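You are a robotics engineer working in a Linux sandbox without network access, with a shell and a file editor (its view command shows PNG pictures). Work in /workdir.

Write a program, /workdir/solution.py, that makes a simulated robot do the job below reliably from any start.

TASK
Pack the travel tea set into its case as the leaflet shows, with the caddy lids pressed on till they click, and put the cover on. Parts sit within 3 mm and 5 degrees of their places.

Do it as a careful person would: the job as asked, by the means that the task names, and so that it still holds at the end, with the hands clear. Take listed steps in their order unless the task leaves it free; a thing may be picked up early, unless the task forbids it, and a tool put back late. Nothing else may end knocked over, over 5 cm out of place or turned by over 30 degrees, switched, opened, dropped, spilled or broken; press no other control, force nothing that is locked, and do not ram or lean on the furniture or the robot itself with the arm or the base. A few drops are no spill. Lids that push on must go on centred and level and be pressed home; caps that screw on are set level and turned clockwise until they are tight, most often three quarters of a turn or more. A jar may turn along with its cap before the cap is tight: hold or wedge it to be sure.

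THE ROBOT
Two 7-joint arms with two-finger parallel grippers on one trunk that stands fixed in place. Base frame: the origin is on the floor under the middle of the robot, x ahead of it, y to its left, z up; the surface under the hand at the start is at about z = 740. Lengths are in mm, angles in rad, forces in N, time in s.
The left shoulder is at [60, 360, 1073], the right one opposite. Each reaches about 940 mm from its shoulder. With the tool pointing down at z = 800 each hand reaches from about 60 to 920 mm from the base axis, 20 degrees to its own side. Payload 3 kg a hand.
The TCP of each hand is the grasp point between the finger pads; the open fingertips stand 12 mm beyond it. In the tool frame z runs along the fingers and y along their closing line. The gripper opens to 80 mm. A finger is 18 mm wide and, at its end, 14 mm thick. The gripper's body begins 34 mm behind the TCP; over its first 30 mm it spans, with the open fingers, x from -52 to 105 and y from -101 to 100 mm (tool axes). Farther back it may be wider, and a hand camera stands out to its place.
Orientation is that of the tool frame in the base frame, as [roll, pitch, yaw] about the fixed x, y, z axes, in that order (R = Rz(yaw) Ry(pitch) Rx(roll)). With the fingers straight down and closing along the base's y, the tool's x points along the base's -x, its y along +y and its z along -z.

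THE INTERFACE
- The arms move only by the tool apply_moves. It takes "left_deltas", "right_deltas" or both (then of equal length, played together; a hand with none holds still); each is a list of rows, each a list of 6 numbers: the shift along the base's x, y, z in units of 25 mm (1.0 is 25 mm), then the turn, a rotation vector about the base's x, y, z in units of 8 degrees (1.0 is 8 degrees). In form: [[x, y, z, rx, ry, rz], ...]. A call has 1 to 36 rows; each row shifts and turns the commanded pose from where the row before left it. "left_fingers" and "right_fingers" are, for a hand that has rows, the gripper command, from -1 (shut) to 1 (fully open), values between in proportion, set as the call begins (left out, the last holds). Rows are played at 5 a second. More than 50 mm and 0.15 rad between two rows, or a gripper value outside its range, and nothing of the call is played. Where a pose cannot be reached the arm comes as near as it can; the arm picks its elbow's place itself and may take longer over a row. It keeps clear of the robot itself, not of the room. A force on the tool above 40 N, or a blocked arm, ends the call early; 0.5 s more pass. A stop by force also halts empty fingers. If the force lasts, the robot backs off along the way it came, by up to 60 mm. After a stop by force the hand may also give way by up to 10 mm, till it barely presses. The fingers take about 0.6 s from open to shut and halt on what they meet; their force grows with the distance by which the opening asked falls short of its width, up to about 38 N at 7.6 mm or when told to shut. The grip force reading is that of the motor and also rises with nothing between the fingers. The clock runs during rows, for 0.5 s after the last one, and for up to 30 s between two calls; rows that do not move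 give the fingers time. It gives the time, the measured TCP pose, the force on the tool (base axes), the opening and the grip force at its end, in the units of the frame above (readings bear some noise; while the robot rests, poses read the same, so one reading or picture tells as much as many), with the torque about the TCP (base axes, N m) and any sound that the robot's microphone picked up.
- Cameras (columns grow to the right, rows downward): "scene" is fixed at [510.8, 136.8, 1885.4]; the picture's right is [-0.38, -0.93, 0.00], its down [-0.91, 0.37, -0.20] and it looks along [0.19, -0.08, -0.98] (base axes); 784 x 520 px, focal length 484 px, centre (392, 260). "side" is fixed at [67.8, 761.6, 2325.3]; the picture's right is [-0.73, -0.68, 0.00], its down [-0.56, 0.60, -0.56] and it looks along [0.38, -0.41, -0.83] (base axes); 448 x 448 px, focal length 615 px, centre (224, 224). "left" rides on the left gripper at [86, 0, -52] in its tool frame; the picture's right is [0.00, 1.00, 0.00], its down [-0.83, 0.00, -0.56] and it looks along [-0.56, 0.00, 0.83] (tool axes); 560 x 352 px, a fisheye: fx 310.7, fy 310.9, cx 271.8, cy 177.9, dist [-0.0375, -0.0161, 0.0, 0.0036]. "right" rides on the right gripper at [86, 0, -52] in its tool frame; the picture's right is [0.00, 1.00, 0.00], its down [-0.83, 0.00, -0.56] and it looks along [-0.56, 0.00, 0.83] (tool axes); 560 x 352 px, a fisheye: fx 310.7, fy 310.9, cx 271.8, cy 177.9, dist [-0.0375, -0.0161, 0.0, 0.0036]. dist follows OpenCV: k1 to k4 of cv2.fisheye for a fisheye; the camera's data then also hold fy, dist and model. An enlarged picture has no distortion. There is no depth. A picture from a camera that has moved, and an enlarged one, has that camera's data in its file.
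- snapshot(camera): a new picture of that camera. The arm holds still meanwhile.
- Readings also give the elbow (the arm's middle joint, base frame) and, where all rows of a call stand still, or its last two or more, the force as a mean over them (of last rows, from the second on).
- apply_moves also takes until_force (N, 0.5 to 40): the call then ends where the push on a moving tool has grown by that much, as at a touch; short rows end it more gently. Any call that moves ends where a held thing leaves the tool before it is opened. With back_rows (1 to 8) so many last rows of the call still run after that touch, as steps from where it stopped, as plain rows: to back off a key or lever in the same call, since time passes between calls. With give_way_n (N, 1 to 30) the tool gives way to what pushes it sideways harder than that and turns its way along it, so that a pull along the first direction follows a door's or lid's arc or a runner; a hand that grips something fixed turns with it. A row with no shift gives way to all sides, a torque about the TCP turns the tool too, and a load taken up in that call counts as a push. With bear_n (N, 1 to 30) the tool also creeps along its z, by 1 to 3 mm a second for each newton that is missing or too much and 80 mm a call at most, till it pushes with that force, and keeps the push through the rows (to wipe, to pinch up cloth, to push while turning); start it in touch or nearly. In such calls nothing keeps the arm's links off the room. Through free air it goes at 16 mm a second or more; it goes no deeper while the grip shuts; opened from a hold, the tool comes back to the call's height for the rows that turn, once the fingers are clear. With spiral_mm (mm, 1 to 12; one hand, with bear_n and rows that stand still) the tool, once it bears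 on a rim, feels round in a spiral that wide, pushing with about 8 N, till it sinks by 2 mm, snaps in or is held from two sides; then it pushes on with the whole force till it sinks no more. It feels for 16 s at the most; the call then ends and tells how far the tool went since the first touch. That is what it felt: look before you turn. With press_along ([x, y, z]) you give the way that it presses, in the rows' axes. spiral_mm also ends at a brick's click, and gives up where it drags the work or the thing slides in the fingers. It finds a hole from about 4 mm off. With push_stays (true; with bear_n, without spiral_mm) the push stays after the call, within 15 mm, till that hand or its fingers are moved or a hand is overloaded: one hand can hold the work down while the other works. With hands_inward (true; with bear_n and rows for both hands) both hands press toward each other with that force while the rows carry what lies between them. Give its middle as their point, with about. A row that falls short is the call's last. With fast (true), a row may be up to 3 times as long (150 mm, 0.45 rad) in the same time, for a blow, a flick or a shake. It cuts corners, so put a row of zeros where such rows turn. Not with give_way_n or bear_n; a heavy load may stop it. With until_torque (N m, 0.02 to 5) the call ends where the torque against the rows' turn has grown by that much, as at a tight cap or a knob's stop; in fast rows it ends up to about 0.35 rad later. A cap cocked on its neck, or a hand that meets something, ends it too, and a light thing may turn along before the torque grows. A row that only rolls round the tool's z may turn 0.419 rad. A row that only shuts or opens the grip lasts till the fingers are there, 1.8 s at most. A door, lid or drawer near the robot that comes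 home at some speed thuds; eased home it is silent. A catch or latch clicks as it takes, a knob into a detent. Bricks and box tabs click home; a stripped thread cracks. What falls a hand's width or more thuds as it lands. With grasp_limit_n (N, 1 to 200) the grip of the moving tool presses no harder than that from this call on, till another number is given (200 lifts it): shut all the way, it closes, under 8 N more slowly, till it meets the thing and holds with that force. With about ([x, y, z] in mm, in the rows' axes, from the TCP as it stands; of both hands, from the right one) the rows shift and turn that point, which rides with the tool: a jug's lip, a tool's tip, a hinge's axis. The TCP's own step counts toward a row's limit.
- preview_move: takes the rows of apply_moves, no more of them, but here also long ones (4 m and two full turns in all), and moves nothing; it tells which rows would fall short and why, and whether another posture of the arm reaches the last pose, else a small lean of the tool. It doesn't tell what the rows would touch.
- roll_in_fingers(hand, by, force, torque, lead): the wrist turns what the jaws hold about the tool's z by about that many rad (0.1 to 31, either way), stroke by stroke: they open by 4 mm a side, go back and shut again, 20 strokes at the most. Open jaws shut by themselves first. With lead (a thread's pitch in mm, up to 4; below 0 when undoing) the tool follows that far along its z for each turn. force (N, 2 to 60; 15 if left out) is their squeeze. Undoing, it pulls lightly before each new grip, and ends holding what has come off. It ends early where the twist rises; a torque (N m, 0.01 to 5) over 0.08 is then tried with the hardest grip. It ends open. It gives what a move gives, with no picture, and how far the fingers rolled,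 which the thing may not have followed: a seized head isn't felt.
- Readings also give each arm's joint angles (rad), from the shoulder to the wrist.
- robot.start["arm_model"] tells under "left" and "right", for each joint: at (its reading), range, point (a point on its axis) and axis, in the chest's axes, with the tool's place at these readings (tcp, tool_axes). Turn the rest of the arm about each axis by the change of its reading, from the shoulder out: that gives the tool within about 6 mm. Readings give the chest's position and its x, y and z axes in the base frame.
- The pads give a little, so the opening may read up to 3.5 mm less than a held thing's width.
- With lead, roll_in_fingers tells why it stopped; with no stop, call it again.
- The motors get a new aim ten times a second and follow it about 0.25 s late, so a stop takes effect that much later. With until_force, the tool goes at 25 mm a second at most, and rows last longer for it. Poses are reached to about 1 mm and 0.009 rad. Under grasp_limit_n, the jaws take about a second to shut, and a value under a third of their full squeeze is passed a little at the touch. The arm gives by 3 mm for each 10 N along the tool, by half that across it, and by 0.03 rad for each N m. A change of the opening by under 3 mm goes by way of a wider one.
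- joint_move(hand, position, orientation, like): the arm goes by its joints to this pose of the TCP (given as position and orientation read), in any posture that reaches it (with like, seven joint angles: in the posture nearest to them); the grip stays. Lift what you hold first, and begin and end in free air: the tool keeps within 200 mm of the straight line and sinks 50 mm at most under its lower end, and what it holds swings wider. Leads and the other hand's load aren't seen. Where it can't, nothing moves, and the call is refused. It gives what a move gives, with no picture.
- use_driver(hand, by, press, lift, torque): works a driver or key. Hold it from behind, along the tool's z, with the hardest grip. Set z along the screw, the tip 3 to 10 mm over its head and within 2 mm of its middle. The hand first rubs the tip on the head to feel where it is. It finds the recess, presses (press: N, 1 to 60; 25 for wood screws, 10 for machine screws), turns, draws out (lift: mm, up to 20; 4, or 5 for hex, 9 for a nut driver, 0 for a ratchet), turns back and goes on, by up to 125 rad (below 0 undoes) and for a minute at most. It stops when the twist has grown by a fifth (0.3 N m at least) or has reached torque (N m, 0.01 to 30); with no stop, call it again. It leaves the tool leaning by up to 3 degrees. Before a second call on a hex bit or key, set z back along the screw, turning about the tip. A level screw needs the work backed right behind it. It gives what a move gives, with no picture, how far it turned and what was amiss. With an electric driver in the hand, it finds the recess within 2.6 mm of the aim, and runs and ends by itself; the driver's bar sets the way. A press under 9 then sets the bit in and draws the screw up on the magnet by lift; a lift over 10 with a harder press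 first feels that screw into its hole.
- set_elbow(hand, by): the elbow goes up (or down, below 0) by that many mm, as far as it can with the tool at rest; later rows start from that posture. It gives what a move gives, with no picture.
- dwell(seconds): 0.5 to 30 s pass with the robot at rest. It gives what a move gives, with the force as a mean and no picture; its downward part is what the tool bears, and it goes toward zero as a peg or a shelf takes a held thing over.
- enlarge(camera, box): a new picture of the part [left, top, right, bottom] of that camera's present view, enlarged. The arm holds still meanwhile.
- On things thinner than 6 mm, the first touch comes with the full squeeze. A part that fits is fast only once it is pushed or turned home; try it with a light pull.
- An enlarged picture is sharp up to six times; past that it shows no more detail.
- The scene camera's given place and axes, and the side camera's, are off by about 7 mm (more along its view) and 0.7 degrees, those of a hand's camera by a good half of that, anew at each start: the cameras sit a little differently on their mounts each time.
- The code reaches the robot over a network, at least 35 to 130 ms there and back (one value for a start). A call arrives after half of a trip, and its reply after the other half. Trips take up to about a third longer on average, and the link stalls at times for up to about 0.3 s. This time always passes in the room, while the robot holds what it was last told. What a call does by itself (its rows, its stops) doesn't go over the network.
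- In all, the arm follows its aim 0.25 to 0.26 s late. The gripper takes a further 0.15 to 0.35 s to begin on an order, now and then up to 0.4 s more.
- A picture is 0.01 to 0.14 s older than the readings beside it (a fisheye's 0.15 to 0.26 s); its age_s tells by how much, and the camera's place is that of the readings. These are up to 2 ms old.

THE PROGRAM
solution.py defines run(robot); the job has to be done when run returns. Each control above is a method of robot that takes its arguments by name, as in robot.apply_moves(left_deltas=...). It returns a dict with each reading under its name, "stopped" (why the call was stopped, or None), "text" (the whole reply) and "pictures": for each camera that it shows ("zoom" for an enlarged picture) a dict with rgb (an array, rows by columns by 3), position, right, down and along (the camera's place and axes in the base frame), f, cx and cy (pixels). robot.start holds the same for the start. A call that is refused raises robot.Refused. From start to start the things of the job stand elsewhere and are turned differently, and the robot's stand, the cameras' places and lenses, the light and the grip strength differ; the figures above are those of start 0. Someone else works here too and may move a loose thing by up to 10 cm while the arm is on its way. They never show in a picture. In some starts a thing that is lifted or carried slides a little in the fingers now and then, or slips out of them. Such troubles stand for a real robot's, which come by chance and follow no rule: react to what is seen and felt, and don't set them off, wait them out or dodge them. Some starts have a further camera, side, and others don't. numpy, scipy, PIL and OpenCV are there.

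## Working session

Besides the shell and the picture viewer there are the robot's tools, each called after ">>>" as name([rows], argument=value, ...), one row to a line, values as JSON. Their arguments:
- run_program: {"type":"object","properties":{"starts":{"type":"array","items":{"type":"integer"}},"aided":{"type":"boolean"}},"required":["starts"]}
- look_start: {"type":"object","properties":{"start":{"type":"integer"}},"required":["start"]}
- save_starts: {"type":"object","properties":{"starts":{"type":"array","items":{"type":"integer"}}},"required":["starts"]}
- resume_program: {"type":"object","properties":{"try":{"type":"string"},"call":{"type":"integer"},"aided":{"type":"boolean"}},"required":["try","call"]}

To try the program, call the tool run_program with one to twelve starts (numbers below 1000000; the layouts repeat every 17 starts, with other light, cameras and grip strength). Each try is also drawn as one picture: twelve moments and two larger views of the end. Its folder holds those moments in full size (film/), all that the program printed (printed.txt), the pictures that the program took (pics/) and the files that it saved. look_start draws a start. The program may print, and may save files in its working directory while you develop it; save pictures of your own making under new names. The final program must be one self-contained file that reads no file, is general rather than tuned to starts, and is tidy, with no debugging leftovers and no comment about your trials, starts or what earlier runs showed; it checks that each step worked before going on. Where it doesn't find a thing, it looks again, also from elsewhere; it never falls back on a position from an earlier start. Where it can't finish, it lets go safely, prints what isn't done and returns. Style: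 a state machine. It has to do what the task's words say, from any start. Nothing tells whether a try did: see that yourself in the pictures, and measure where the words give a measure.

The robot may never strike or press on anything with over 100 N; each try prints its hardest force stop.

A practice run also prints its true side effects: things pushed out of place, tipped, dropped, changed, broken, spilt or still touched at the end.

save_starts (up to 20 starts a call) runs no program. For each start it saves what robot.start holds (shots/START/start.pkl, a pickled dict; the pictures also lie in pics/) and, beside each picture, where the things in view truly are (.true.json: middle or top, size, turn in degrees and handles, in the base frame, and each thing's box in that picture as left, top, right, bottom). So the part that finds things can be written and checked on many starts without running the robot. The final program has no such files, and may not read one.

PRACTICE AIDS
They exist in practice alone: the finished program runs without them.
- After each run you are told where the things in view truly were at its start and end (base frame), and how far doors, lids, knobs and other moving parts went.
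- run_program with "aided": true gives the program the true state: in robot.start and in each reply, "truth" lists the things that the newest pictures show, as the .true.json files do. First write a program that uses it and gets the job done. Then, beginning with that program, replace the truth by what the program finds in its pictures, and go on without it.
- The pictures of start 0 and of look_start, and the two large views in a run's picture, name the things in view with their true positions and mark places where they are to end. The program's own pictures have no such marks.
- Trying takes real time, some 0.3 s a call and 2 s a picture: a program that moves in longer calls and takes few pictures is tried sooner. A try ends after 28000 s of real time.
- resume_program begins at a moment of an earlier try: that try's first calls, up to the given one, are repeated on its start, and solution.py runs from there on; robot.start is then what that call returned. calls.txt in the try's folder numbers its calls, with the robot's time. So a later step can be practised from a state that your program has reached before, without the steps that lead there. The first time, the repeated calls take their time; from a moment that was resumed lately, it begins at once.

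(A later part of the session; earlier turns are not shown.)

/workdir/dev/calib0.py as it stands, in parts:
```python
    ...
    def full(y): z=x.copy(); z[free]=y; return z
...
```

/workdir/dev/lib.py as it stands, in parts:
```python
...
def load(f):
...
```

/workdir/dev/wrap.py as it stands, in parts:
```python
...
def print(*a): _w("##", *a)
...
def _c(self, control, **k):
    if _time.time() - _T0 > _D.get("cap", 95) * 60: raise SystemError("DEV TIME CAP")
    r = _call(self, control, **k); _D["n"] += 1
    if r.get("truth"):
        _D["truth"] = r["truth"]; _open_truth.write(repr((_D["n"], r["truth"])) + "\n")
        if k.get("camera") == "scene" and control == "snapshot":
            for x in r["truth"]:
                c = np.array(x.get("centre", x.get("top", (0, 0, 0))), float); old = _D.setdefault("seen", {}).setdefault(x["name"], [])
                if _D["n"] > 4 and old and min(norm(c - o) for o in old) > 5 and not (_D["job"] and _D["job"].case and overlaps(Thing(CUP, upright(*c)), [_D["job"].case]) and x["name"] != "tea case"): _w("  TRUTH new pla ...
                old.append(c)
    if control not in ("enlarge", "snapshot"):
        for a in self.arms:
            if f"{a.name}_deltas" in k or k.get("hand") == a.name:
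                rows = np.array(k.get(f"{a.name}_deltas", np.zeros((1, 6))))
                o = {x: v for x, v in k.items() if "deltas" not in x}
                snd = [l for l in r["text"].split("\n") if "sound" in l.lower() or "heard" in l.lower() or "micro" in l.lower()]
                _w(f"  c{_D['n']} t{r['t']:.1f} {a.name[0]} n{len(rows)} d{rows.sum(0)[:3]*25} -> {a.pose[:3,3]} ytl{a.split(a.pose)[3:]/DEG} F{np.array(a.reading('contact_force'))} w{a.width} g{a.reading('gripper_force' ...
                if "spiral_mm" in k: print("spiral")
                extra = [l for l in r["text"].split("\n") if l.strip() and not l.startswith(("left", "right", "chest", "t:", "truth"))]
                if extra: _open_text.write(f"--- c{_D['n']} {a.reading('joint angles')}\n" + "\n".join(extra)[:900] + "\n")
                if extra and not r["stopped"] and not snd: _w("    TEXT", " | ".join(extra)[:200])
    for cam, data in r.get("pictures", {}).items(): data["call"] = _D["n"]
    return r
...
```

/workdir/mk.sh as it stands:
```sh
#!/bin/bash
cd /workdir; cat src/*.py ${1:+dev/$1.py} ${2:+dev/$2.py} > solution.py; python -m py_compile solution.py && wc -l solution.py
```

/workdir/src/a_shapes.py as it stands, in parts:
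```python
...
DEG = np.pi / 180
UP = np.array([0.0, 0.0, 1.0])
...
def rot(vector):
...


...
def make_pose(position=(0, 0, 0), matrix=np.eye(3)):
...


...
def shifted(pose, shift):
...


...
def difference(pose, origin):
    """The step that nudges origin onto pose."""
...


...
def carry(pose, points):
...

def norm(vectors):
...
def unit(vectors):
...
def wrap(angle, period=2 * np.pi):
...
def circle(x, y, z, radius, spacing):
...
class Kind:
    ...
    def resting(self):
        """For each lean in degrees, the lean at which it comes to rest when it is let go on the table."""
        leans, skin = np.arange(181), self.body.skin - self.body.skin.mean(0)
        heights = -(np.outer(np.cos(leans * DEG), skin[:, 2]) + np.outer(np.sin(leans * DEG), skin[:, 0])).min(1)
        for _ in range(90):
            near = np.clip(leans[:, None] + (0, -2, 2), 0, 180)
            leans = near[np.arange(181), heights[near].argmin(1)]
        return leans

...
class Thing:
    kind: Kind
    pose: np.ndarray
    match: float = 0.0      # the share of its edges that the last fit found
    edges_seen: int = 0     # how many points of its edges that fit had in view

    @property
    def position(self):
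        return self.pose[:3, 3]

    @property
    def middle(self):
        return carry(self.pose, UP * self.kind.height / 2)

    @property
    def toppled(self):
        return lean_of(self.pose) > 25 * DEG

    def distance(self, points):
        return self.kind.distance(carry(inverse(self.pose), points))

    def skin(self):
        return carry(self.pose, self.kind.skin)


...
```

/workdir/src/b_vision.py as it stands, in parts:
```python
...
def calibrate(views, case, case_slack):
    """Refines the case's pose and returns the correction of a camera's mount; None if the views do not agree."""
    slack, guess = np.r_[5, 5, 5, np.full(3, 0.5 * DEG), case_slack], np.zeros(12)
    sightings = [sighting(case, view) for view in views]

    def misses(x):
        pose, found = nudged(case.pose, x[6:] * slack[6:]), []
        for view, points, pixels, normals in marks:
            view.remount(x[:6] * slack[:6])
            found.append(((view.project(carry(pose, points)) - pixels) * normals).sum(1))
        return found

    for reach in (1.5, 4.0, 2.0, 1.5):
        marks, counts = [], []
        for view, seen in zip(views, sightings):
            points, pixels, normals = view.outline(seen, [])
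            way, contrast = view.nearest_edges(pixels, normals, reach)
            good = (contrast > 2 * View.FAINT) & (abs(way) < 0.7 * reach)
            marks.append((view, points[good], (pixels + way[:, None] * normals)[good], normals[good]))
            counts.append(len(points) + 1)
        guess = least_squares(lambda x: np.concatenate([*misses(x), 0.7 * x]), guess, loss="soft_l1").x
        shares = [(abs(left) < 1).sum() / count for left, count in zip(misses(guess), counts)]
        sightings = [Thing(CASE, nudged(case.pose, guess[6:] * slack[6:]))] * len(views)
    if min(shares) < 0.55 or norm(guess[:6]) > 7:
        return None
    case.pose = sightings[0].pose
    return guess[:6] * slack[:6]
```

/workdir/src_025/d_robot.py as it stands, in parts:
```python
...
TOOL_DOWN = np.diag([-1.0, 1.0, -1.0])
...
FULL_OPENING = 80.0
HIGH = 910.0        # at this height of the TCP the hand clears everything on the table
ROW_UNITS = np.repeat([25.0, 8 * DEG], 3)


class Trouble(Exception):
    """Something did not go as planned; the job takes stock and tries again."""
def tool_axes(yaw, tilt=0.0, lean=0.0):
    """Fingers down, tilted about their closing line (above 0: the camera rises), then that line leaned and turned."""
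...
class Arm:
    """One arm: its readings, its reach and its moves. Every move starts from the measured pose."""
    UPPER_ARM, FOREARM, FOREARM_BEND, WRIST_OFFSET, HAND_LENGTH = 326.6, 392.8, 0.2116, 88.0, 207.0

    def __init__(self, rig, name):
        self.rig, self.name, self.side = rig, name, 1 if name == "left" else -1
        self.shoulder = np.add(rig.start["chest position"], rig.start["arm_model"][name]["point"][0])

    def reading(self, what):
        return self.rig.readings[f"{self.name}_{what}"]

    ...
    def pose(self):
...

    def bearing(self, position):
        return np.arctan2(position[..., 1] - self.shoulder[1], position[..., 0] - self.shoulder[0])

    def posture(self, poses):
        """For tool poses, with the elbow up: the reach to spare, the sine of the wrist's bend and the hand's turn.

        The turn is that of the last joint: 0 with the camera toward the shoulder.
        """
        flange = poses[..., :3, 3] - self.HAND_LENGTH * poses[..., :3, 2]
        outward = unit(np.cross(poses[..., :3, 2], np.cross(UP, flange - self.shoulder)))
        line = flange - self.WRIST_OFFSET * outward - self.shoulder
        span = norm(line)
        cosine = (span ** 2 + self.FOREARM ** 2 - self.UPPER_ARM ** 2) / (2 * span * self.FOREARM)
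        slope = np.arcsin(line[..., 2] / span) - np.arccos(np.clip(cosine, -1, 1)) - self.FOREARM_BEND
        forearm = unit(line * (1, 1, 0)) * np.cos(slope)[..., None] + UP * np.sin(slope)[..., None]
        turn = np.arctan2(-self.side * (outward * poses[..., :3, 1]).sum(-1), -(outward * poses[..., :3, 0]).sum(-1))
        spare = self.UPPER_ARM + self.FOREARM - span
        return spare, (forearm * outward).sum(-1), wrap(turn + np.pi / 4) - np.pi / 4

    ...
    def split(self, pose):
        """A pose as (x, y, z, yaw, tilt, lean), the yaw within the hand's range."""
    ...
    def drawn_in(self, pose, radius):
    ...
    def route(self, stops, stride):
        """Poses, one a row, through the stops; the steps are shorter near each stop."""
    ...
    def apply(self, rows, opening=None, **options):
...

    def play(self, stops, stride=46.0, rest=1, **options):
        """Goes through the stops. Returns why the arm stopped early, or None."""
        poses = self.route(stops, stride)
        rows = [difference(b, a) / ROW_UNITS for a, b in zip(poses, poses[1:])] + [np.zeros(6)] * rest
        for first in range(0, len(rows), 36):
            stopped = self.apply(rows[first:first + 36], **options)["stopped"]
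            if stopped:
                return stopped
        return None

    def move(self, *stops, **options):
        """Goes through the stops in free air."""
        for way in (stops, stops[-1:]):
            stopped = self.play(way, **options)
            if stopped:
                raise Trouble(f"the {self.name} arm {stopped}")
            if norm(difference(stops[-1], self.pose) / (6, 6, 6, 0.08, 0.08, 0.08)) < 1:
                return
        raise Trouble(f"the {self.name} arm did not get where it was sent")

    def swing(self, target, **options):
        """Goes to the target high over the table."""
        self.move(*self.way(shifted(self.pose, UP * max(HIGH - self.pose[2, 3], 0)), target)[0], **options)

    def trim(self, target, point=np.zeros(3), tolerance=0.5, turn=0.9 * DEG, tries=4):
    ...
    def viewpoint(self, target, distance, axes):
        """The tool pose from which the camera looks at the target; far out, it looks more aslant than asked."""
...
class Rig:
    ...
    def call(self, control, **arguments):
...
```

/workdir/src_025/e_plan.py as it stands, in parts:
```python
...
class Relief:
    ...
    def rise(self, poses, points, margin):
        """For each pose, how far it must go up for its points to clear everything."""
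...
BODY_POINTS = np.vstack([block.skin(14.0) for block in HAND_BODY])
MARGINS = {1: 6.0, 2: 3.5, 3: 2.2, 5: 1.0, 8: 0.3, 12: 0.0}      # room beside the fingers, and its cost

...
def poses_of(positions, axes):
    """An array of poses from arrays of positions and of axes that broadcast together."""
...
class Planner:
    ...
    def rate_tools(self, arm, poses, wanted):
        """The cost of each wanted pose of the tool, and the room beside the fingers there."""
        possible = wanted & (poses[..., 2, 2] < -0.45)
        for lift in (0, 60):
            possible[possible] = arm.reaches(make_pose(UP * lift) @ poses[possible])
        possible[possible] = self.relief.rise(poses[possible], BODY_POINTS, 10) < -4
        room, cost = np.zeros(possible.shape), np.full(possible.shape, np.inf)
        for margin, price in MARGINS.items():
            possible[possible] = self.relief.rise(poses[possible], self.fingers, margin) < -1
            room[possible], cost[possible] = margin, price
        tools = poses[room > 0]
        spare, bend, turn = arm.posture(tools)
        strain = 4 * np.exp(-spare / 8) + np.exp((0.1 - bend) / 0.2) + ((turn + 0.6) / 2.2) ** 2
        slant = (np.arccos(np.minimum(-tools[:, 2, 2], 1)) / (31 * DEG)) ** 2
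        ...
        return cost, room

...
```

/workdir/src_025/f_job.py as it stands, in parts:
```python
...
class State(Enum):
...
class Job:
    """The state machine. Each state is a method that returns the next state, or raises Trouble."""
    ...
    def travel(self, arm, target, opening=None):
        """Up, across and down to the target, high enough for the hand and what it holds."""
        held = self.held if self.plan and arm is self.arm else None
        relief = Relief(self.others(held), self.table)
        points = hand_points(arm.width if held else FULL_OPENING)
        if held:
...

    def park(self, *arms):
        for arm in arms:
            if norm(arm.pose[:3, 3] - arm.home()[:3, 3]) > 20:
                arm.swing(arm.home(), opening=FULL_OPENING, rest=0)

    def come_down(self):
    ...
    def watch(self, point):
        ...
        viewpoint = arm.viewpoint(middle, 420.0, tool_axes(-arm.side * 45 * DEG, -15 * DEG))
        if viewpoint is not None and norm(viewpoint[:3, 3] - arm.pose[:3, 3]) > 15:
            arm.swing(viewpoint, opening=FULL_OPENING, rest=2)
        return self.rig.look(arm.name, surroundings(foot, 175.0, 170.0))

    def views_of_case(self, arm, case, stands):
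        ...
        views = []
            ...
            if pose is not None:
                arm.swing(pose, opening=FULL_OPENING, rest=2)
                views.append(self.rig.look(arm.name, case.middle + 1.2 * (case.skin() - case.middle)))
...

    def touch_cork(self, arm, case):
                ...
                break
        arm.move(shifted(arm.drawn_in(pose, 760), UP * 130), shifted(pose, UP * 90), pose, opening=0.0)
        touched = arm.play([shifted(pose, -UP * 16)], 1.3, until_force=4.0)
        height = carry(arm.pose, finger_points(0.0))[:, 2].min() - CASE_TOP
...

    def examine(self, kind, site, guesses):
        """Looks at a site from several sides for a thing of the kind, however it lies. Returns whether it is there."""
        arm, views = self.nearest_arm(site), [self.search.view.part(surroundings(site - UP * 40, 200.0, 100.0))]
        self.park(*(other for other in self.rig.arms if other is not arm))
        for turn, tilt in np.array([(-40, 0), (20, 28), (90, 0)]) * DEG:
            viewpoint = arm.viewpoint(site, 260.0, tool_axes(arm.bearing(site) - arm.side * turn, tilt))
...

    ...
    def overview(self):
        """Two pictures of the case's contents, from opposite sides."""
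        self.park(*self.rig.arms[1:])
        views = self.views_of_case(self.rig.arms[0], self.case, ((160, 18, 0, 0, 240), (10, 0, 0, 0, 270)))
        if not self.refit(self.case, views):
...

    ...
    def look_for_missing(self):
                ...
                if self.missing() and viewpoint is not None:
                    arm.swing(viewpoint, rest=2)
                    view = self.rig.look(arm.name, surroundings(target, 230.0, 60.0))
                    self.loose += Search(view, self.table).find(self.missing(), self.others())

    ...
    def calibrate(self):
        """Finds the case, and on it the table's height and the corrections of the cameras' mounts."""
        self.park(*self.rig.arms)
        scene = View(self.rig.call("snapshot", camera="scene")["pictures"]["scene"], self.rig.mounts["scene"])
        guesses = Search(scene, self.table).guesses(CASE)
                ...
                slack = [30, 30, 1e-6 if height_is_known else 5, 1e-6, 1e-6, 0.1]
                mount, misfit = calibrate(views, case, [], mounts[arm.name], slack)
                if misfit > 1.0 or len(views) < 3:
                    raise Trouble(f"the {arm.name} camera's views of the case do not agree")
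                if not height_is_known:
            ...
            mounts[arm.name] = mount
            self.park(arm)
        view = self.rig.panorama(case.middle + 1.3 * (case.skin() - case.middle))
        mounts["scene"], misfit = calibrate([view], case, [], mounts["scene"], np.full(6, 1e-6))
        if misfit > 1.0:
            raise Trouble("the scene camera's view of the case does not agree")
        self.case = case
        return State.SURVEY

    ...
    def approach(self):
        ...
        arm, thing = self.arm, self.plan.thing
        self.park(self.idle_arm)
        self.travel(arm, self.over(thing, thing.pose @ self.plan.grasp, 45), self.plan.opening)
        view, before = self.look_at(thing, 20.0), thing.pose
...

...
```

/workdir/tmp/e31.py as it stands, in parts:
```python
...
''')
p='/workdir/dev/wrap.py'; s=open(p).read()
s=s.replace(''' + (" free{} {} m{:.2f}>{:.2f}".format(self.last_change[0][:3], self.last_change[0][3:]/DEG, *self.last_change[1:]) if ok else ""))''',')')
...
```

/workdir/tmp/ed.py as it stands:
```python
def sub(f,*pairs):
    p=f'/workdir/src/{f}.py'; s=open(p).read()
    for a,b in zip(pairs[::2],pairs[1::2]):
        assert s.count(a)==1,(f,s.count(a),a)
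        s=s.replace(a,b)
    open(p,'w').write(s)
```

```bash
cd /workdir/runs && grep -n "did not get" 0[12]*/log.txt | cut -c1-150; echo; head -40 025_start109/log.txt | cut -c1-260; echo; grep -B6 -A3 "did not get" 025_start108/log.txt | cut -c1-260; echo; grep -n -B8 -A4 "passed its limit\|STOP.*force on the tool pas" 025_start101/log.txt | cut -c1-240
```

```text
010_start6/log.txt:61:## the right arm did not get where it was sent
010_start6/log.txt:84:## the right arm did not get where it was sent
015_start0/log.txt:11:## inspect: the left arm did not get where it was sent
015_start0/log.txt:23:## inspect: the left arm did not get where it was sent
016_start0/log.txt:7:## the left arm did not get where it was sent
016_start0/log.txt:20:## the left arm did not get where it was sent
017_start18/log.txt:25:## survey: the left arm did not get where it was sent
017_start18/log.txt:33:## survey: the left arm did not get where it was sent
017_start18/log.txt:41:## survey: the left arm did not get where it was sent
017_start18/log.txt:49:## survey: the left arm did not get where it was sent
017_start18/log.txt:57:## survey: the left arm did not get where it was sent
017_start18/log.txt:65:## survey: the left arm did not get where it was sent
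017_start18/log.txt:73:## survey: the left arm did not get where it was sent
017_start25/log.txt:24:## survey: the left arm did not get where it was sent
017_start25/log.txt:32:## survey: the left arm did not get where it was sent
017_start25/log.txt:40:## survey: the left arm did not get where it was sent
017_start25/log.txt:48:## survey: the left arm did not get where it was sent
017_start25/log.txt:56:## survey: the left arm did not get where it was sent
017_start25/log.txt:64:## survey: the left arm did not get where it was sent
017_start25/log.txt:72:## survey: the left arm did not get where it was sent
025_start108/log.txt:574:## carry: the right arm did not get where it was sent
025_start109/log.txt:24:## calibrate: the left arm did not get where it was sent
025_start109/log.txt:37:## calibrate: the left arm did not get where it was sent
025_start109/log.txt:49:## calibrate: the left arm did not get where it was sent
025_start109/log.txt:62:## calibrate: the left arm did not get where it was sent
025_start109/log.txt:76:## calibrate: the left arm did not get where it was sent
025_start109/log.txt:89:## calibrate: the left arm did not get where it was sent
025_start109/log.txt:101:## calibrate: the left arm did not get where it was sent
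025_start109/log.txt:114:## calibrate: the left arm did not get where it was sent
025_start109/log.txt:128:## calibrate: the left arm did not get where it was sent
025_start109/log.txt:140:## calibrate: the left arm did not get where it was sent
025_start109/log.txt:153:## calibrate: the left arm did not get where it was sent
025_start109/log.txt:165:## calibrate: the left arm did not get where it was sent
025_start109/log.txt:177:## calibrate: the left arm did not get where it was sent
025_start109/log.txt:181:## recover: the left arm did not get where it was sent
025_start109/log.txt:193:## calibrate: the left arm did not get where it was sent
025_start109/log.txt:207:## calibrate: the left arm did not get where it was sent

CALIBRATE 
  c1 t2.8 l n11 d[-184.2  291.1  -13.4] -> [ 407.9  430.8 1033.3] ytl[ 0.  -0.1 -0.1] F[ 0.4 -0.5  0. ] w80.1 g0.0 {'left_fingers': 1.0}  
  c2 t5.2 r n9 d[ 87.6 257.9  -3.7] -> [ 408.1 -431.5 1032.7] ytl[-0.1  0.1 -0.1] F[-0.3  0.2  0.2] w79.9 g0.0 {'right_fingers': 1.0}  
  c4 t11.8 l n20 d[ 273.9 -487.6  -89.6] -> [682.7 -58.2 943.3] ytl[10.9 -7.9  0. ] F[-1.1 -0.5  0.5] w80.1 g0.0 {'left_fingers': 1.0}  
  c6 t15.6 l n16 d[18.3 31.4 -8.5] -> [703.1 -25.2 935.8] ytl[-39.   -0.3 -22.2] F[ 0.3 -0.4  0.4] w80.1 g0.2 {'left_fingers': 1.0}  
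  c8 t18.5 l n11 d[45.7 57.1 -1. ] -> [747.   31.1 934.9] ytl[-39.6   0.1  22.1] F[ 0.1  0.3 -0.2] w80.1 g0.1 {'left_fingers': 1.0}  
  c10 t22.7 l n18 d[23.9  1.7 -0.7] -> [771.8  32.6 933. ] ytl[-119.     0.4   14. ] F[ 0.  -0.9  0.8] w80.1 g0.1 {'left_fingers': 1.0}  
  c12 t27.4 l n20 d[  2.7 -71.4 -12.2] -> [774.8 -38.8 921.7] ytl[-189.    17.9    0.1] F[0.2 1.1 0.1] w80.1 g0.1 {'left_fingers': 1.0}  
  c14 t39.2 l n36 d[ -62.2  111.7 -124.9] -> [711.4  73.  796.2] ytl[-23.9  -0.1  -0.2] F[0.2 0.7 0.2] w0.0 g35.1 {'left_fingers': -1.0}  
  c15 t43.1 l n17 d[  1.2  -0.1 -15.4] -> [713.5  72.5 782.1] ytl[-23.9   0.    0.3] F[-0.2  0.6  0.1] w0.0 g34.6 {'until_force': 4.0}  
## calibrate: the cork is not where it was seen
RECOVER 
  c16 t44.7 l n5 d[ 0.  0. 60.] -> [713.9  71.1 842.1] ytl[-23.9   0.    0.3] F[ 0.  -0.4 -0.3] w0.0 g34.5   
CALIBRATE 
  c17 t48.5 l n16 d[-303.8  359.   191. ] -> [ 411.3  431.5 1033.8] ytl[ 0.4 -0.3 -0.2] F[ 0.6 -0.9  0.1] w79.5 g0.0 {'left_fingers': 1.0}  
  c19 t55.2 l n21 d[ 335.9 -500.7  -95.5] -> [747.5 -70.7 936. ] ytl[ 11.9 -10.6  -2.6] F[-0.2  0.2  0.5] w79.5 g0.0 {'left_fingers': 1.0}  
  c21 t58.8 l n15 d[ 10.5  39.  -11.4] -> [756.1 -31.1 926.3] ytl[-40.6  -8.7 -21.2] F[ 0.2 -0.6  0.7] w79.5 g0.0 {'left_fingers': 1.0}  
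  c23 t61.9 l n12 d[46.  55.  -4.4] -> [803.8  25.2 922.5] ytl[-34.4  -8.1  23.9] F[ 0.1 -0.3 -0.2] w79.5 g0.1 {'left_fingers': 1.0}  
  c25 t66.3 l n19 d[30.5 -2.5  8.5] -> [832.9  22.6 929.7] ytl[-117.7    0.    17.9] F[0.2 0.3 0.4] w79.5 g0.0 {'left_fingers': 1.0}  
  c27 t71.5 l n22 d[-10.  -62.5 -12.3] -> [823.3 -39.7 917.9] ytl[-188.1   29.1    4.3] F[ 0.1  0.2 -0.7] w79.5 g0.1 {'left_fingers': 1.0}  
  c29 t79.0 l n36 d[-59.4  85.1 -94.3] -> [793.4  -5.1 919.5] ytl[-122.6   17.4    2.8] F[ 1.2 -0.4  0.4] w0.1 g34.8 {'left_fingers': -1.0}  
  c30 t80.0 l n2 d[  0.    0.  -26.5] -> [793.1  -3.7 892.9] ytl[-122.6   17.4    2.7] F[ 0.3  0.6 -0.2] w0.1 g35.1 {'left_fingers': -1.0}  
  c31 t81.1 l n21 d[-29.2  49.1 -95.8] -> [789.8   2.4 886.7] ytl[-115.1   16.     2.6] F[-0.9  0.2  0.7] w0.1 g34.9 {'left_fingers': -1.0}  
## calibrate: the left arm did not get where it was sent
RECOVER 
  c32 t82.8 l n5 d[ 0.  0. 60.] -> [788.5   3.8 946.3] ytl[-115.3   16.1    2.9] F[ 0.2 -0.2  0.6] w0.1 g34.7   
CALIBRATE 
  c33 t88.6 l n23 d[-378.4  426.3   86.8] -> [ 410.6  426.8 1033.9] ytl[ 0.1 -0.3 -0.6] F[-1.  -0.2  0. ] w79.4 g0.0 {'left_fingers': 1.0}  
  c35 t95.4 l n21 d[ 336.6 -496.   -95.6] -> [748.6 -67.4 938.1] ytl[ 12.3 -10.7  -2.5] F[ 0.7 -0.2 -0.7] w79.4 g0.0 {'left_fingers': 1.0}  
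  c37 t99.2 l n16 d[  9.4  35.7 -13.5] -> [758.2 -32.  924.2] ytl[-41.   -8.9 -21.2] F[0.4 0.7 0. ] w79.4 g0.1 {'left_fingers': 1.0}  
  c39 t102.3 l n12 d[43.9 55.9 -2.3] -> [801.   24.7 921.5] ytl[-34.   -8.2  23.9] F[ 0.2 -0.2  0.5] w79.4 g0.0 {'left_fingers': 1.0}  
  c41 t106.7 l n19 d[33.3 -2.   9.5] -> [835.5  22.3 931.7] ytl[-117.7   -0.2   18.4] F[0.5 0.7 0.9] w79.4 g0.0 {'left_fingers': 1.0}  
  c43 t111.8 l n22 d[-12.6 -62.2 -14.3] -> [823.9 -39.9 917.5] ytl[-187.8   29.6    3.8] F[0.  0.2 0.6] w79.4 g0.0 {'left_fingers': 1.0}  
  c45 t119.4 l n36 d[-59.7  85.4 -94. ] -> [792.3  -5.2 922.6] ytl[-122.6   17.5    2.7] F[-1.6 -0.2  0.1] w0.0 g34.7 {'left_fingers': -1.0}  
  c46 t120.5 l n2 d[  0.    0.  -26.5] -> [793.   -4.7 895.3] ytl[-122.6   17.5    2.7] F[-0.1  0.1 -0.2] w0.0 g33.9 {'left_fingers': -1.0}  
  c47 t121.5 l n21 d[-28.8  50.2 -98.3] -> [791.1  -2.1 890.9] ytl[-119.1   16.9    2.4] F[-0.1  0.6 -0.1] w0.0 g35.0 {'left_fingers': -1.0}  
## calibrate: the left arm did not get where it was sent
RECOVER 
CALIBRATE 
  c48 t126.9 l n24 d[-381.   432.2  142.2] -> [ 407.   428.9 1033.9] ytl[-0.1 -0.1 -0.2] F[ 0.2 -0.8 -0.8] w80.0 g0.0 {'left_fingers': 1.0}  

  c393 t744.2 l n2 d[ 0.4 -1.1 -0.4] -> [923.5 250.3 853.4] ytl[-90.6  -0.1  30. ] F[ 0.  -1.7  0.2] w41.0 g0.0   
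  c394 t746.6 l n6 d[0. 0. 0.] -> [923.4 250.2 853. ] ytl[-90.6  -0.1  30. ] F[-0.6 -0.1 -0.1] w11.6 g28.0 {'grasp_limit_n': 200.0, 'left_fingers': -1.0}  
CARRY cover
  c395 t753.2 l n28 d[-173.3 -319.5  105. ] -> [750.  -68.8 957.7] ytl[-94.6   0.1  30. ] F[ 0.5 -0.4 -5.5] w11.6 g28.1   
  c396 t756.0 r n13 d[187.9 203.4   4.2] -> [ 587.1 -235.6 1037.8] ytl[ 43.6 -14.5   0.1] F[ 0.7 -0.7  0.7] w80.0 g0.1 {'right_fingers': 1.0}  
  c397 t756.8 r n3 d[ 7.9  9.4 -1.1] -> [ 586.9 -236.1 1037.8] ytl[ 43.5 -14.6   0.1] F[ 1.1  0.2 -0.7] w80.0 g0.0 {'right_fingers': 1.0}  
## carry: the right arm did not get where it was sent
RECOVER cover
CARRY cover
  c398 t759.5 l n9 d[ 0.1 -0.5  0.4] -> [750.8 -69.7 957.9] ytl[-94.3  -0.1  30. ] F[ 0.2 -0.6 -4.3] w11.6 g28.3   

293-  f048_approach_red_caddy c210 ok=True m0.87 at[ 731.9 -264.8  740.3] yaw0.00 lean0.0 moved[-0.3 -0.5 -0. ] [ 0. -0.  0.]
294-GRASP red caddy
295-  c211 t394.8 r n2 d[ -0.9  -1.3 -28.9] -> [ 732.8 -264.9  815.9] ytl[44.8 -8.   0.2] F[-0.3 -0.3  0.5] w57.5 g0.1   
296-  c212 t395.8 r n2 d[-1.2 -0.2 -0.6] -> [ 730.4 -265.   815.3] ytl[44.8 -8.   0.2] F[ 0.6 -0.1  0.1] w57.5 g0.0   
297-  c213 t396.8 r n2 d[ 1.2 -0.1  0. ] -> [ 731.3 -265.7  815.2] ytl[44.8 -8.   0.2] F[ 0.1 -0.6  0.1] w57.5 g0.1   
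298-  c214 t398.9 r n7 d[  0.3   0.6 -31.7] -> [ 731.4 -267.4  782.7] ytl[44.8 -8.   0.2] F[-0.6 -0.6  0.1] w57.5 g0.0 {'until_force': 7.0}  
299-  c215 t399.9 r n2 d[0.2 2.3 0.8] -> [ 732.2 -266.1  783.6] ytl[44.8 -8.   0.2] F[-0.1 -0.1  0.4] w57.5 g0.1   
300-  c216 t400.9 r n2 d[-0.6  1.  -0.1] -> [ 731.4 -264.5  783.3] ytl[44.8 -8.   0.2] F[-0.3  0.2 -0.5] w57.5 g0.2   
301:  c217 t402.6 r n6 d[0. 0. 0.] -> [ 731.2 -263.9  783.5] ytl[45.3 -8.1 -0.3] F[0.1 0.5 0.4] w43.4 g19.4 {'grasp_limit_n': 20.0, 'right_fingers': -1.0} STOP row 2 (right hand): the force on the tool passed its limit at 40  
302-CARRY red caddy
303-  c218 t405.4 r n10 d[ 94.7 103.2  49.8] -> [ 822.2 -159.2  833.6] ytl[48.3 -8.   0.2] F[ 0.1  0.1 -1.3] w43.4 g19.2   
304-    TEXT stops so far: 1, the hardest at 40 N
305-  f049_carry_red_caddy c219 ok=True m0.83 at[ 822.2 -159.2  790.6] yaw3.50 lean0.0 moved[-0.5  0.3 -0. ] [-0.  0.  0.]
```

```bash
cd /workdir && cat > tmp/s1.py <<'E'
import re,glob,numpy as np
for f in sorted(glob.glob('/workdir/runs/02[1-5]_*/log.txt')):
    if '109' in f: continue
    last={}; st=''
    for l in open(f):
        if l[:1].isupper(): st=l.strip()
        m=re.match(r'  c(\d+) t\S+ ([lr]) n(\d+) d\[(.*?)\] -> \[(.*?)\]',l)
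        if not m: continue
        d,p=np.array(m[4].split(),float),np.array(m[5].split(),float)
        if m[2] in last and 'STOP' not in l and 'bear' not in l:
            e=np.linalg.norm(last[m[2]]+d-p)
            if e>7: print(f[14:-8],st,round(e),l[:100].strip())
        last[m[2]]=p
E
python tmp/s1.py | head -60; python - <<'E'
import pickle,numpy as np
s=pickle.load(open('/workdir/runs/025_start102/start.pkl','rb'))
for h in('left','right'): print(h,np.round(s['arm_model'][h]['axis'],2).tolist(),s['arm_model'][h]['range'],s['arm_model'][h]['at'])
E
```

```text
025_start100 PRESS lid of the blue caddy 14 c226 t415.2 r n20 d[  0.   0. -29.] -> [ 732.7 -163.   834.6] ytl[49.  -0.3 -0.3] F[-3.6  0.1 26.2
025_start100 PRESS lid of the blue caddy 16 c227 t416.5 r n4 d[-2.1 -1.2 45. ] -> [ 728.7 -167.1  864.3] ytl[49.   0.3  0.3] F[-0.5  0.7 -0.3]
025_start101 PRESS lid of the blue caddy 16 c252 t455.6 r n20 d[  0.   0. -29.] -> [ 727.6 -154.2  834.6] ytl[48.1 -0.2 -0.1] F[-5.5 -0.8 23.
025_start101 PRESS lid of the blue caddy 14 c253 t457.0 r n4 d[-2.3 -2.3 45.1] -> [ 722.5 -157.7  866.3] ytl[48.1  0.2  0. ] F[0.4 0.1 0.6] w6
025_start101 CARRY cover 7 c511 t996.1 r n13 d[220.5 219.4   3.4] -> [ 633.  -212.5 1036.9] ytl[ 44.9 -14.9  -0.1] F[-0.5  0.
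025_start102 PRESS lid of the blue caddy 16 c457 t1171.0 r n20 d[  0.   0. -29.] -> [ 736.1 -159.2  834.6] ytl[126.8   0.1  -0.1] F[-6.3 -1.2
025_start102 PRESS lid of the blue caddy 16 c458 t1172.5 r n4 d[-1.5 -0.8 44.9] -> [ 733.4 -160.2  863.3] ytl[126.8  -0.1   0.2] F[-0.5  0.1 -
025_start102 PRESS lid of the blue caddy 15 c476 t1204.2 r n20 d[  0.   0. -29.] -> [ 735.9 -157.5  834.5] ytl[14.5  0.   0.1] F[-7.4 -1.  29.
025_start102 PRESS lid of the blue caddy 16 c477 t1205.6 r n4 d[-0.3 -0.6 45. ] -> [ 734.9 -158.1  863.5] ytl[14.2  0.1 -0.3] F[ 0.2  0.7 -0.5
025_start102 PRESS lid of the red caddy 16 c508 t1256.3 r n20 d[  0.   0. -29.] -> [ 837.9 -161.1  834.8] ytl[44.3 -0.1 -0.2] F[-5.5 -2.7 23.
025_start102 PRESS lid of the red caddy 16 c509 t1257.7 r n4 d[-0.9 -0.8 44.7] -> [ 836.3 -163.3  864. ] ytl[44.4  0.1 -0. ] F[-0.3  0.4  0.5
025_start102 SEAT 11 c542 t1323.2 r n6 d[  0.    0.  -18.6] -> [ 859.7 -332.4  782.9] ytl[128.8  38.   -1.1] F[ 0.7 -0.
025_start107 APPROACH infuser 106 c324 t642.2 r n36 d[ 118.4 -327.3  -41. ] -> [ 839.1 -404.8  850.9] ytl[171.4  37.2   0.1] F[-0.3
025_start108 PRESS lid of the blue caddy 15 c264 t513.5 r n20 d[  0.   0. -29.] -> [ 692.9 -170.4  834.5] ytl[47.8 -0.2 -0.1] F[-6.2 -1.1 30.1
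025_start108 PRESS lid of the blue caddy 16 c265 t514.9 r n4 d[-1.1 -2.5 45.2] -> [ 689.7 -174.6  863.5] ytl[47.8  0.1  0.2] F[-0.4  0.6 -0.3]
025_start108 CARRY cover 12 c396 t756.0 r n13 d[187.9 203.4   4.2] -> [ 587.1 -235.6 1037.8] ytl[ 43.6 -14.5   0.1] F[ 0.7 -0.
025_start108 CARRY cover 13 c397 t756.8 r n3 d[ 7.9  9.4 -1.1] -> [ 586.9 -236.1 1037.8] ytl[ 43.5 -14.6   0.1] F[ 1.1  0.2 -0
025_start110 PRESS lid of the red caddy 15 c220 t420.2 r n20 d[  0.   0. -29.] -> [ 773.1 -159.7  834.5] ytl[131.5   0.2   0.1] F[-7.3 -1.9 2
025_start110 PRESS lid of the red caddy 17 c221 t421.7 r n4 d[-1.7 -0.9 45.1] -> [ 769.7 -162.5  862.7] ytl[131.6   0.1   0.2] F[-0.3  0.3  0
025_start111 PRESS lid of the red caddy 15 c207 t393.1 r n20 d[  0.   0. -29.] -> [ 811.7 -160.2  834.5] ytl[133.1  -0.1  -0. ] F[-9.  -2.1 2
025_start111 PRESS lid of the red caddy 15 c208 t394.5 r n4 d[-0.2 -0.1 45.2] -> [ 811.1 -160.9  864.3] ytl[133.8   0.2   0.2] F[-0.8  1.  -0
left [[0.0, 0.0, -1.0], [0.24, 0.97, 0.0], [0.02, -0.0, -1.0], [0.34, 0.94, 0.0], [-0.84, 0.3, 0.44], [0.33, 0.94, 0.0], [-0.0, 0.0, 1.0]] [[-2.86234, 2.86234], [-1.72788, 1.72788], [-2.86234, 2.86234], [0.10472, 3.03687], [-2.86234, 2.86234], [-0.57596, 3.12414], [-3.64774, 2.07694]] [0.24696, -0.01623, 0.09477, 2.04675, 0.00157, 1.11108, 0.34104]
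right [[0.0, 0.0, 1.0], [0.07, 1.0, 0.0], [-0.1, 0.01, 1.0], [0.06, 1.0, -0.0], [0.88, -0.05, -0.46], [0.06, 1.0, 0.0], [-0.0, 0.0, -1.0]] [[-2.86234, 2.86234], [-1.72788, 1.72788], [-2.86234, 2.86234], [0.10472, 3.03687], [-2.86234, 2.86234], [-0.57596, 3.12414], [-3.64774, 2.07694]] [-0.07121, -0.09582, 0.01484, 2.1499, 0.00157, 1.08751, -0.05725]
```

```bash
cd /workdir && grep -B8 -A8 " c324 " runs/025_start107/log.txt | cut -c1-230; grep -A1 -- "--- c32[0-9]" runs/025_start107/texts.txt | cut -c1-200; grep -h -A4 "^PRESS" runs/025_start1{00,08,10,11}/log.txt | grep n20 | cut -c1-220
```

```text
  c322 t634.3 r n5 d[ 0.   0.  38.6] -> [824.3 -87.4 869.6] ytl[ 52.6 -14.1   0. ] F[-1.   0.6  0. ] w62.5 g0.1   
VERIFY strainer
  f079_verify_case c323 ok=True m0.74 at[771.4 -59.4 740.3] yaw-82.27 lean0.0 moved[ 0.4  0.2 -0. ] [-0.   0.  -0.1]
  f080_verify_strainer c323 ok=True m0.84 at[825.1 -87.8 798.3] yaw22.97 lean0.0 moved[ 0.5 -0.7 -0. ] [-0.  0.  0.]
## strainer [ 1.4 -0.7  0. ] 0.0 105.2 m0.84 
CHOOSE strainer
  plan right infuser at[ 944.6 -414.9  740.3] to[812.3  12.8 773.8] lean0>0 cost7.9 LIFT grasp[-1.8  0.2 52. ] open62.2 cpu0.2
APPROACH infuser
  c324 t642.2 r n36 d[ 118.4 -327.3  -41. ] -> [ 839.1 -404.8  850.9] ytl[171.4  37.2   0.1] F[-0.3 -0.1  0. ] w62.5 g0.1 {'right_fingers': 0.5550000000000002}  
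  c325 t644.0 r n6 d[103.6  -9.9 -22.3] -> [ 942.9 -414.5  829.7] ytl[172.3  38.2   0.1] F[ 0.7  0.6 -1.3] w62.5 g0.0 {'right_fingers': 0.5550000000000002}  
  f081_approach_infuser c326 ok=True m0.77 at[ 944.9 -415.3  740.3] yaw-0.00 lean0.0 moved[ 0.4 -0.4 -0. ] [-0. -0.  0.]
GRASP infuser
  c327 t645.4 r n2 d[  0.2  -0.6 -30.1] -> [ 943.1 -415.   798.2] ytl[172.5  37.9  -0. ] F[0.1 0.2 0.5] w62.5 g0.2   
  c328 t646.4 r n2 d[ 0.  -0.1  1.4] -> [ 942.3 -415.2  799.7] ytl[172.5  37.9  -0. ] F[-0.1 -0.3 -0.4] w62.5 g0.1   
  c329 t647.4 r n2 d[ 0.8  0.1 -0.1] -> [ 943.1 -415.9  799.8] ytl[172.5  37.9  -0. ] F[ 0.4 -0.4  0.4] w62.5 g0.0   
  c330 t648.7 r n3 d[ 0.   0.8 -7.5] -> [ 942.3 -414.7  792.4] ytl[172.5  37.9  -0. ] F[ 0.6  0.  -0.4] w62.5 g0.0 {'until_force': 7.0}  
  c331 t649.7 r n2 d[ 0.8 -0.4 -0.1] -> [ 943.4 -415.   792.4] ytl[172.5  37.9  -0. ] F[-0.5  0.9  0.8] w62.5 g0.1   
--- c320 [-2.361, -1.281, 2.255, 1.012, 1.147, 1.061, -1.018]
stopped in row 3 (right hand): the force on the tool changed by as much as was asked; the commanded pose now lies on the row's line, as far along as the tool got
  c226 t415.2 r n20 d[  0.   0. -29.] -> [ 732.7 -163.   834.6] ytl[49.  -0.3 -0.3] F[-3.6  0.1 26.2] w0.0 g19.3 {'until_force': 36.0}  ['heard: snap']
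  c207 t393.1 r n20 d[  0.   0. -29.] -> [ 811.7 -160.2  834.5] ytl[133.1  -0.1  -0. ] F[-9.  -2.1 25.8] w0.1 g10.5 {'until_force': 36.0}  ['heard: snap']
```

```bash
cd /workdir && (python dev/t5.py 0 1 2 3 4 5 6 7 8 > tmp/t5_before.txt 2>&1; cat dev/t5.py; cat tmp/t5_before.txt | cut -c1-200)
```

```text
# whole teapot story per layout
exec(open('/workdir/dev/t4.py').read().split("def desc")[0])
def desc(p):
    if not p: return 'NONE'
    y,l,ti=Rotation.from_matrix(p.grasp[:3,:3]@TOOL_DOWN).as_euler('ZXY')/DEG
    return f"{p.thing.kind.name} {p.arm.name[0]} c{p.cost:.1f} {'' if p.manner is Manner.LIFT else p.manner.name+str(p.grasp[:3,3].round())} t{ti+l:.0f}"
for s in map(int,sys.argv[1:]):
    job=setup(s); pack(job,'blue caddy'); job.inspected=True; out=[]; t0=time.time()
    for n in range(16):
        try:
            if job.choose() is State.FINISH: break
        except Trouble as e: out.append(str(e)); break
        p=job.plan; t=p.thing
        if not job.slot: out.append(f"[{len(job.packed())}] "+desc(p)+f" by{(p.goal[:2,3]-t.position[:2]).round()} {wrap(yaw_of(p.goal)-yaw_of(t.pose))/DEG:.0f}")
        else:
            if p.cost>8 or t.kind is TEAPOT: out.append(desc(p))
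            job.slot.thing=t; job.loose.remove(t)
        t.pose=p.goal
    print(s,f'{time.time()-t0:.0f}s','; '.join(out),flush=True)
0 8s [12] teapot r c12.7  t38 by[-86. -32.] -50; teapot r c4.9  t-20
1 3s teapot r c6.7  t32
2 11s [7] teapot r c11.7 HOOK[-0. -2. 57.] t38 by[-54. -76.] -50; teapot r c2.8  t-20
3 7s [12] teapot r c13.2 HOOK[-3. -4. 57.] t38 by[-70. -45.] -50; teapot r c2.5  t-20
4 5s [12] teapot r c7.8  t-26 by[-62. -26.] 0; teapot r c3.7  t-20
5 4s [7] teapot r c13.2 HOOK[-1. -5. 57.] t38 by[-65. -29.] -50; teapot r c2.6  t-14
6 4s [7] teapot r c7.7  t26 by[-26.  -4.] -25; teapot r c1.9  t-14
7 6s [12] teapot r c8.2  t-26 by[-62. -58.] 0; teapot r c3.2  t-20
8 3s teapot r c6.9  t32
```

```bash
cd /workdir/tmp && cat > e1.py <<'E'
from ed import sub
sub('d_robot','''ROW_UNITS = np.repeat([25.0, 8 * DEG], 3)
''','''ROW_UNITS = np.repeat([25.0, 8 * DEG], 3)
ELBOW_UP = [0.0, 0.0, 0.0, 2.2, 0.0, 0.9, 0.0]      # joint angles
''','''its reach and its moves. Every move starts from the measured pose."""''','''its reach and its moves."""''',
'''rig.start["arm_model"][name]["point"][0])
''','''rig.start["arm_model"][name]["point"][0])
        self.home = make_pose(self.shoulder + (350, self.side * 70, -40), TOOL_DOWN)
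        self.ready = make_pose(self.shoulder + (640, 0, -70), TOOL_DOWN)
''','''    def bearing(self, position):''','''    @property
    def twisted(self):
        """Whether the elbow has strayed far from over the line from shoulder to wrist."""
        return abs(self.reading("joint angles")[2]) > 1.3

    def is_near(self, pose, slack):
        return norm(difference(pose, self.pose) / np.repeat([slack, slack / 75], 3)) < 1

    def bearing(self, position):''','''    def posture(self, poses):''','''    def wrist(self, poses):
        """For tool poses, with the elbow up: the wrist's middle, and the direction from there to the tool's axis."""
        flange = poses[..., :3, 3] - self.HAND_LENGTH * poses[..., :3, 2]
        outward = unit(np.cross(poses[..., :3, 2], np.cross(UP, flange - self.shoulder)))
        return flange - self.WRIST_OFFSET * outward, outward

    def posture(self, poses):''','''        flange = poses[..., :3, 3] - self.HAND_LENGTH * poses[..., :3, 2]
        outward = unit(np.cross(poses[..., :3, 2], np.cross(UP, flange - self.shoulder)))
        line = flange - self.WRIST_OFFSET * outward - self.shoulder
''','''        wrist, outward = self.wrist(poses)
        line = wrist - self.shoulder
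''','''        """Goes through the stops. Returns why the arm stopped early, or None."""
        poses = self.route(stops, stride)
        rows = [difference(b, a) / ROW_UNITS for a, b in zip(poses, poses[1:])] + [np.zeros(6)] * rest
        for first in range(0, len(rows), 36):
            stopped = self.apply(rows[first:first + 36], **options)["stopped"]
            if stopped:
                return stopped
        return None

    def move(self, *stops, **options):
        """Goes through the stops in free air."""
        for way in (stops, stops[-1:]):
            stopped = self.play(way, **options)
            if stopped:
                raise Trouble(f"the {self.name} arm {stopped}")
            if norm(difference(stops[-1], self.pose) / (6, 6, 6, 0.08, 0.08, 0.08)) < 1:
                return
        raise Trouble(f"the {self.name} arm did not get where it was sent")

    def swing(self, target, **options):
        """Goes to the target high over the table."""
        self.move(*self.way(shifted(self.pose, UP * max(HIGH - self.pose[2, 3], 0)), target)[0], **options)
''','''        """Goes through the stops. Returns why a touch stopped the arm early, or None."""
        poses = self.route(stops, stride)
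        poses += poses[-1:] * rest
        for first in range(0, len(poses) - 1, 36):
            leg = poses[first:first + 37]
            stopped = self.apply([difference(b, a) / ROW_UNITS for a, b in zip(leg, leg[1:])], **options)["stopped"]
            if stopped:
                return stopped
            if not self.is_near(leg[-1], 30):
                raise Trouble(f"the {self.name} arm fell short of where it was sent")
        return None

    def move(self, *stops, slack=6.0, **options):
        """Goes through the stops in free air."""
        for way in (stops, stops[-1:]):
            stopped = self.play(way, **options)
            if stopped:
                raise Trouble(f"the {self.name} arm {stopped}")
            if self.is_near(stops[-1], slack):
                return
        raise Trouble(f"the {self.name} arm did not get where it was sent")

    def swing(self, target, **options):
        """Goes to about the target, high over the table, with the fingers open."""
        self.leave_home()
        stops = self.way(shifted(self.pose, UP * max(HIGH - self.pose[2, 3], 0)), target)[0]
        self.move(*stops, slack=30.0, opening=FULL_OPENING, **options)

    def by_joints(self, pose):
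        """For the way between home and ready: the upper arm passes the vertical, where rows may flip the shoulder."""
        self.rig.call("joint_move", hand=self.name, position=pose[:3, 3].tolist(), like=ELBOW_UP,
                      orientation=Rotation.from_matrix(pose[:3, :3]).as_euler("xyz").tolist())

    def leave_home(self):
        if self.is_near(self.home, 30):
            self.by_joints(self.ready)

    def park(self):
        """Goes home, out of the scene camera's view of the table."""
        if not self.is_near(self.home, 30):
            self.swing(self.ready, rest=0)
            self.by_joints(self.home)
''','''        return None

    def home(self):
        return make_pose(self.shoulder + (350, self.side * 70, -40), tool_axes(0.0))
''','''        return None
''','''def play(self, stops, stride=46.0, rest=1,''','''def play(self, stops, stride=46.0, rest=1,''')
sub('f_job','''        held = self.held if self.plan and arm is self.arm else None
''','''        arm.leave_home()
        held = self.held if self.plan and arm is self.arm else None
''','''    def park(self, *arms):
        for arm in arms:
            if norm(arm.pose[:3, 3] - arm.home()[:3, 3]) > 20:
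                arm.swing(arm.home(), opening=FULL_OPENING, rest=0)
''','''    def park(self, but=None):
        for arm in self.rig.arms:
            if arm is not but or arm.twisted:
                arm.park()
''','''        if viewpoint is not None and norm(viewpoint[:3, 3] - arm.pose[:3, 3]) > 15:
            arm.swing(viewpoint, opening=FULL_OPENING, rest=2)''','''        if viewpoint is not None and not arm.is_near(viewpoint, 30):
            arm.swing(viewpoint, rest=2)''','''                arm.swing(pose, opening=FULL_OPENING, rest=2)''','''                arm.swing(pose, rest=2)''',
'''        arm.move(shifted(arm.drawn_in(pose, 760), UP * 130), shifted(pose, UP * 90), pose, opening=0.0)
''','''        arm.swing(shifted(pose, UP * 120))
        arm.move(shifted(pose, UP * 60), pose, opening=0.0)
''','''200.0, 100.0))]
        self.park(*(other for other in self.rig.arms if other is not arm))''','''200.0, 100.0))]
        self.park(but=arm)''','''                arm.swing(viewpoint, opening=FULL_OPENING, rest=2)
                views''','''                arm.swing(viewpoint, rest=2)
                views''','''        self.park(*self.rig.arms[1:])
''','''        self.park(but=self.rig.arms[0])
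''','''            self.park(*(other for other in self.rig.arms if other is not arm))
''','''            self.park(but=arm)
''','''mounts."""
        self.park(*self.rig.arms)
''','''mounts."""
        self.park()
''','''                mount, misfit = calibrate(views, case, [], mounts[arm.name], slack)
                if misfit > 1.0 or len(views) < 3:
''','''                mount = calibrate(views, case, slack) if len(views) > 2 else None
                if mount is None:
''','''            self.park(arm)
''','''            arm.park()
''','''        mounts["scene"], misfit = calibrate([view], case, [], mounts["scene"], np.full(6, 1e-6))
        if misfit > 1.0:
            raise Trouble("the scene camera's view of the case does not agree")
        self.case = case
''','''        mount = calibrate([view], case, np.full(6, 1e-6))
        if mount is None:
            raise Trouble("the scene camera's view of the case does not agree")
        self.case, mounts["scene"] = case, mount
''','''on the table."""
        self.park(*self.rig.arms)
''','''on the table."""
        self.park()
''','''        self.park(self.idle_arm)
''','''        self.park(but=arm)
''','''        self.park(*self.rig.arms)
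        return State.DONE''','''        self.park()
        return State.DONE''')
sub('e_plan','''MARGINS = {''','''WRIST_POINTS = carry(make_pose(matrix=tool_axes(0.0, 0.0, np.pi / 2)), np.vstack(
    [circle(0, 0, z, 55, 14.0)[0] for z in range(-90, 91, 15)]))
MARGINS = {''','''        room, cost = np.zeros(possible.shape)''','''        wrists = arm.wrist(poses[possible])[0]
        wrists = poses_of(wrists, rot(np.outer(arm.bearing(wrists), UP)).reshape(-1, 3, 3))
        possible[possible] = self.relief.rise(wrists, WRIST_POINTS, 10) < -8
        room, cost = np.zeros(possible.shape)''')
E
python e1.py; cd ..; python -c "import scipy; print(scipy.__version__)"; python dev/t5.py 0 1 2 3 4 5 6 7 8 2>&1 | cut -c1-200
```

```text
1.16.1
0 7s [12] teapot r c12.7  t38 by[-86. -32.] -50; teapot r c4.9  t-20
1 3s teapot r c6.7  t32
2 11s [7] teapot r c11.7 HOOK[-0. -2. 57.] t38 by[-54. -76.] -50; teapot r c2.8  t-20
3 7s [12] teapot r c13.2 HOOK[-3. -4. 57.] t38 by[-70. -45.] -50; teapot r c2.5  t-20
4 6s [12] teapot r c7.8  t-26 by[-62. -26.] 0; teapot r c3.7  t-20
5 4s [7] teapot r c13.2 HOOK[-1. -5. 57.] t38 by[-65. -29.] -50; teapot r c2.6  t-14
6 5s [7] teapot r c7.7  t26 by[-26.  -4.] -25; teapot r c1.9  t-14
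7 6s [12] teapot r c8.2  t-26 by[-62. -58.] 0; teapot r c3.2  t-20
8 3s teapot r c6.9  t32
```

```bash
cd /workdir/tmp && cat > e1.py <<'E'
from ed import sub
sub('e_plan','''WRIST_POINTS = carry(make_pose(matrix=tool_axes(0.0, 0.0, np.pi / 2)), np.vstack(
    [circle(0, 0, z, 55, 14.0)[0] for z in range(-90, 91, 15)]))
''','''WRIST_POINTS = np.vstack([circle(0, 0, y, 55, 14.0)[0][:, [0, 2, 1]] for y in range(-90, 91, 15)])
''')
E
python e1.py; cd ..; python - <<'E'
s=open('/workdir/dev/wrap.py').read()
s=s.replace("""g{a.reading('gripper_force')}", o or \"\"""","""g{a.reading('gripper_force')} j{np.round(a.reading('joint angles')[:3],1).tolist()}", o or \"\"""")
open('/workdir/dev/wrap.py','w').write(s)
E
grep -c "joint angles')\[:3\]" dev/wrap.py
cat > dev/drv9.py <<'E'
def run(robot):
    job = Job(robot); job.park()
    for a in job.rig.arms:
        for like, pos in (([-2.36, -1.28, 2.25, 1.0, 1.1, 1.06, -1.0], (800, a.side * 200, 950)), ([2.36, -1.28, -2.25, 1.0, -1.1, 1.06, -1.0], (780, a.side * 300, 950))):
            a.leave_home(); print(a.name, "ready", a.reading("joint angles"), a.reading("elbow"))
            try: job.rig.call("joint_move", hand=a.name, position=list(map(float, pos)), orientation=[np.pi, 0, np.pi], like=like)
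            except robot.Refused as e: print("refused flip", e)
            print("flipped", a.twisted, a.reading("joint angles"), a.reading("elbow"))
            try: a.park()
            except Exception as e: print("refused park", e)
            print("home", a.reading("joint angles"), a.reading("elbow"))
E
./mk.sh wrap drv9
```

```text
1
2348 solution.py
```

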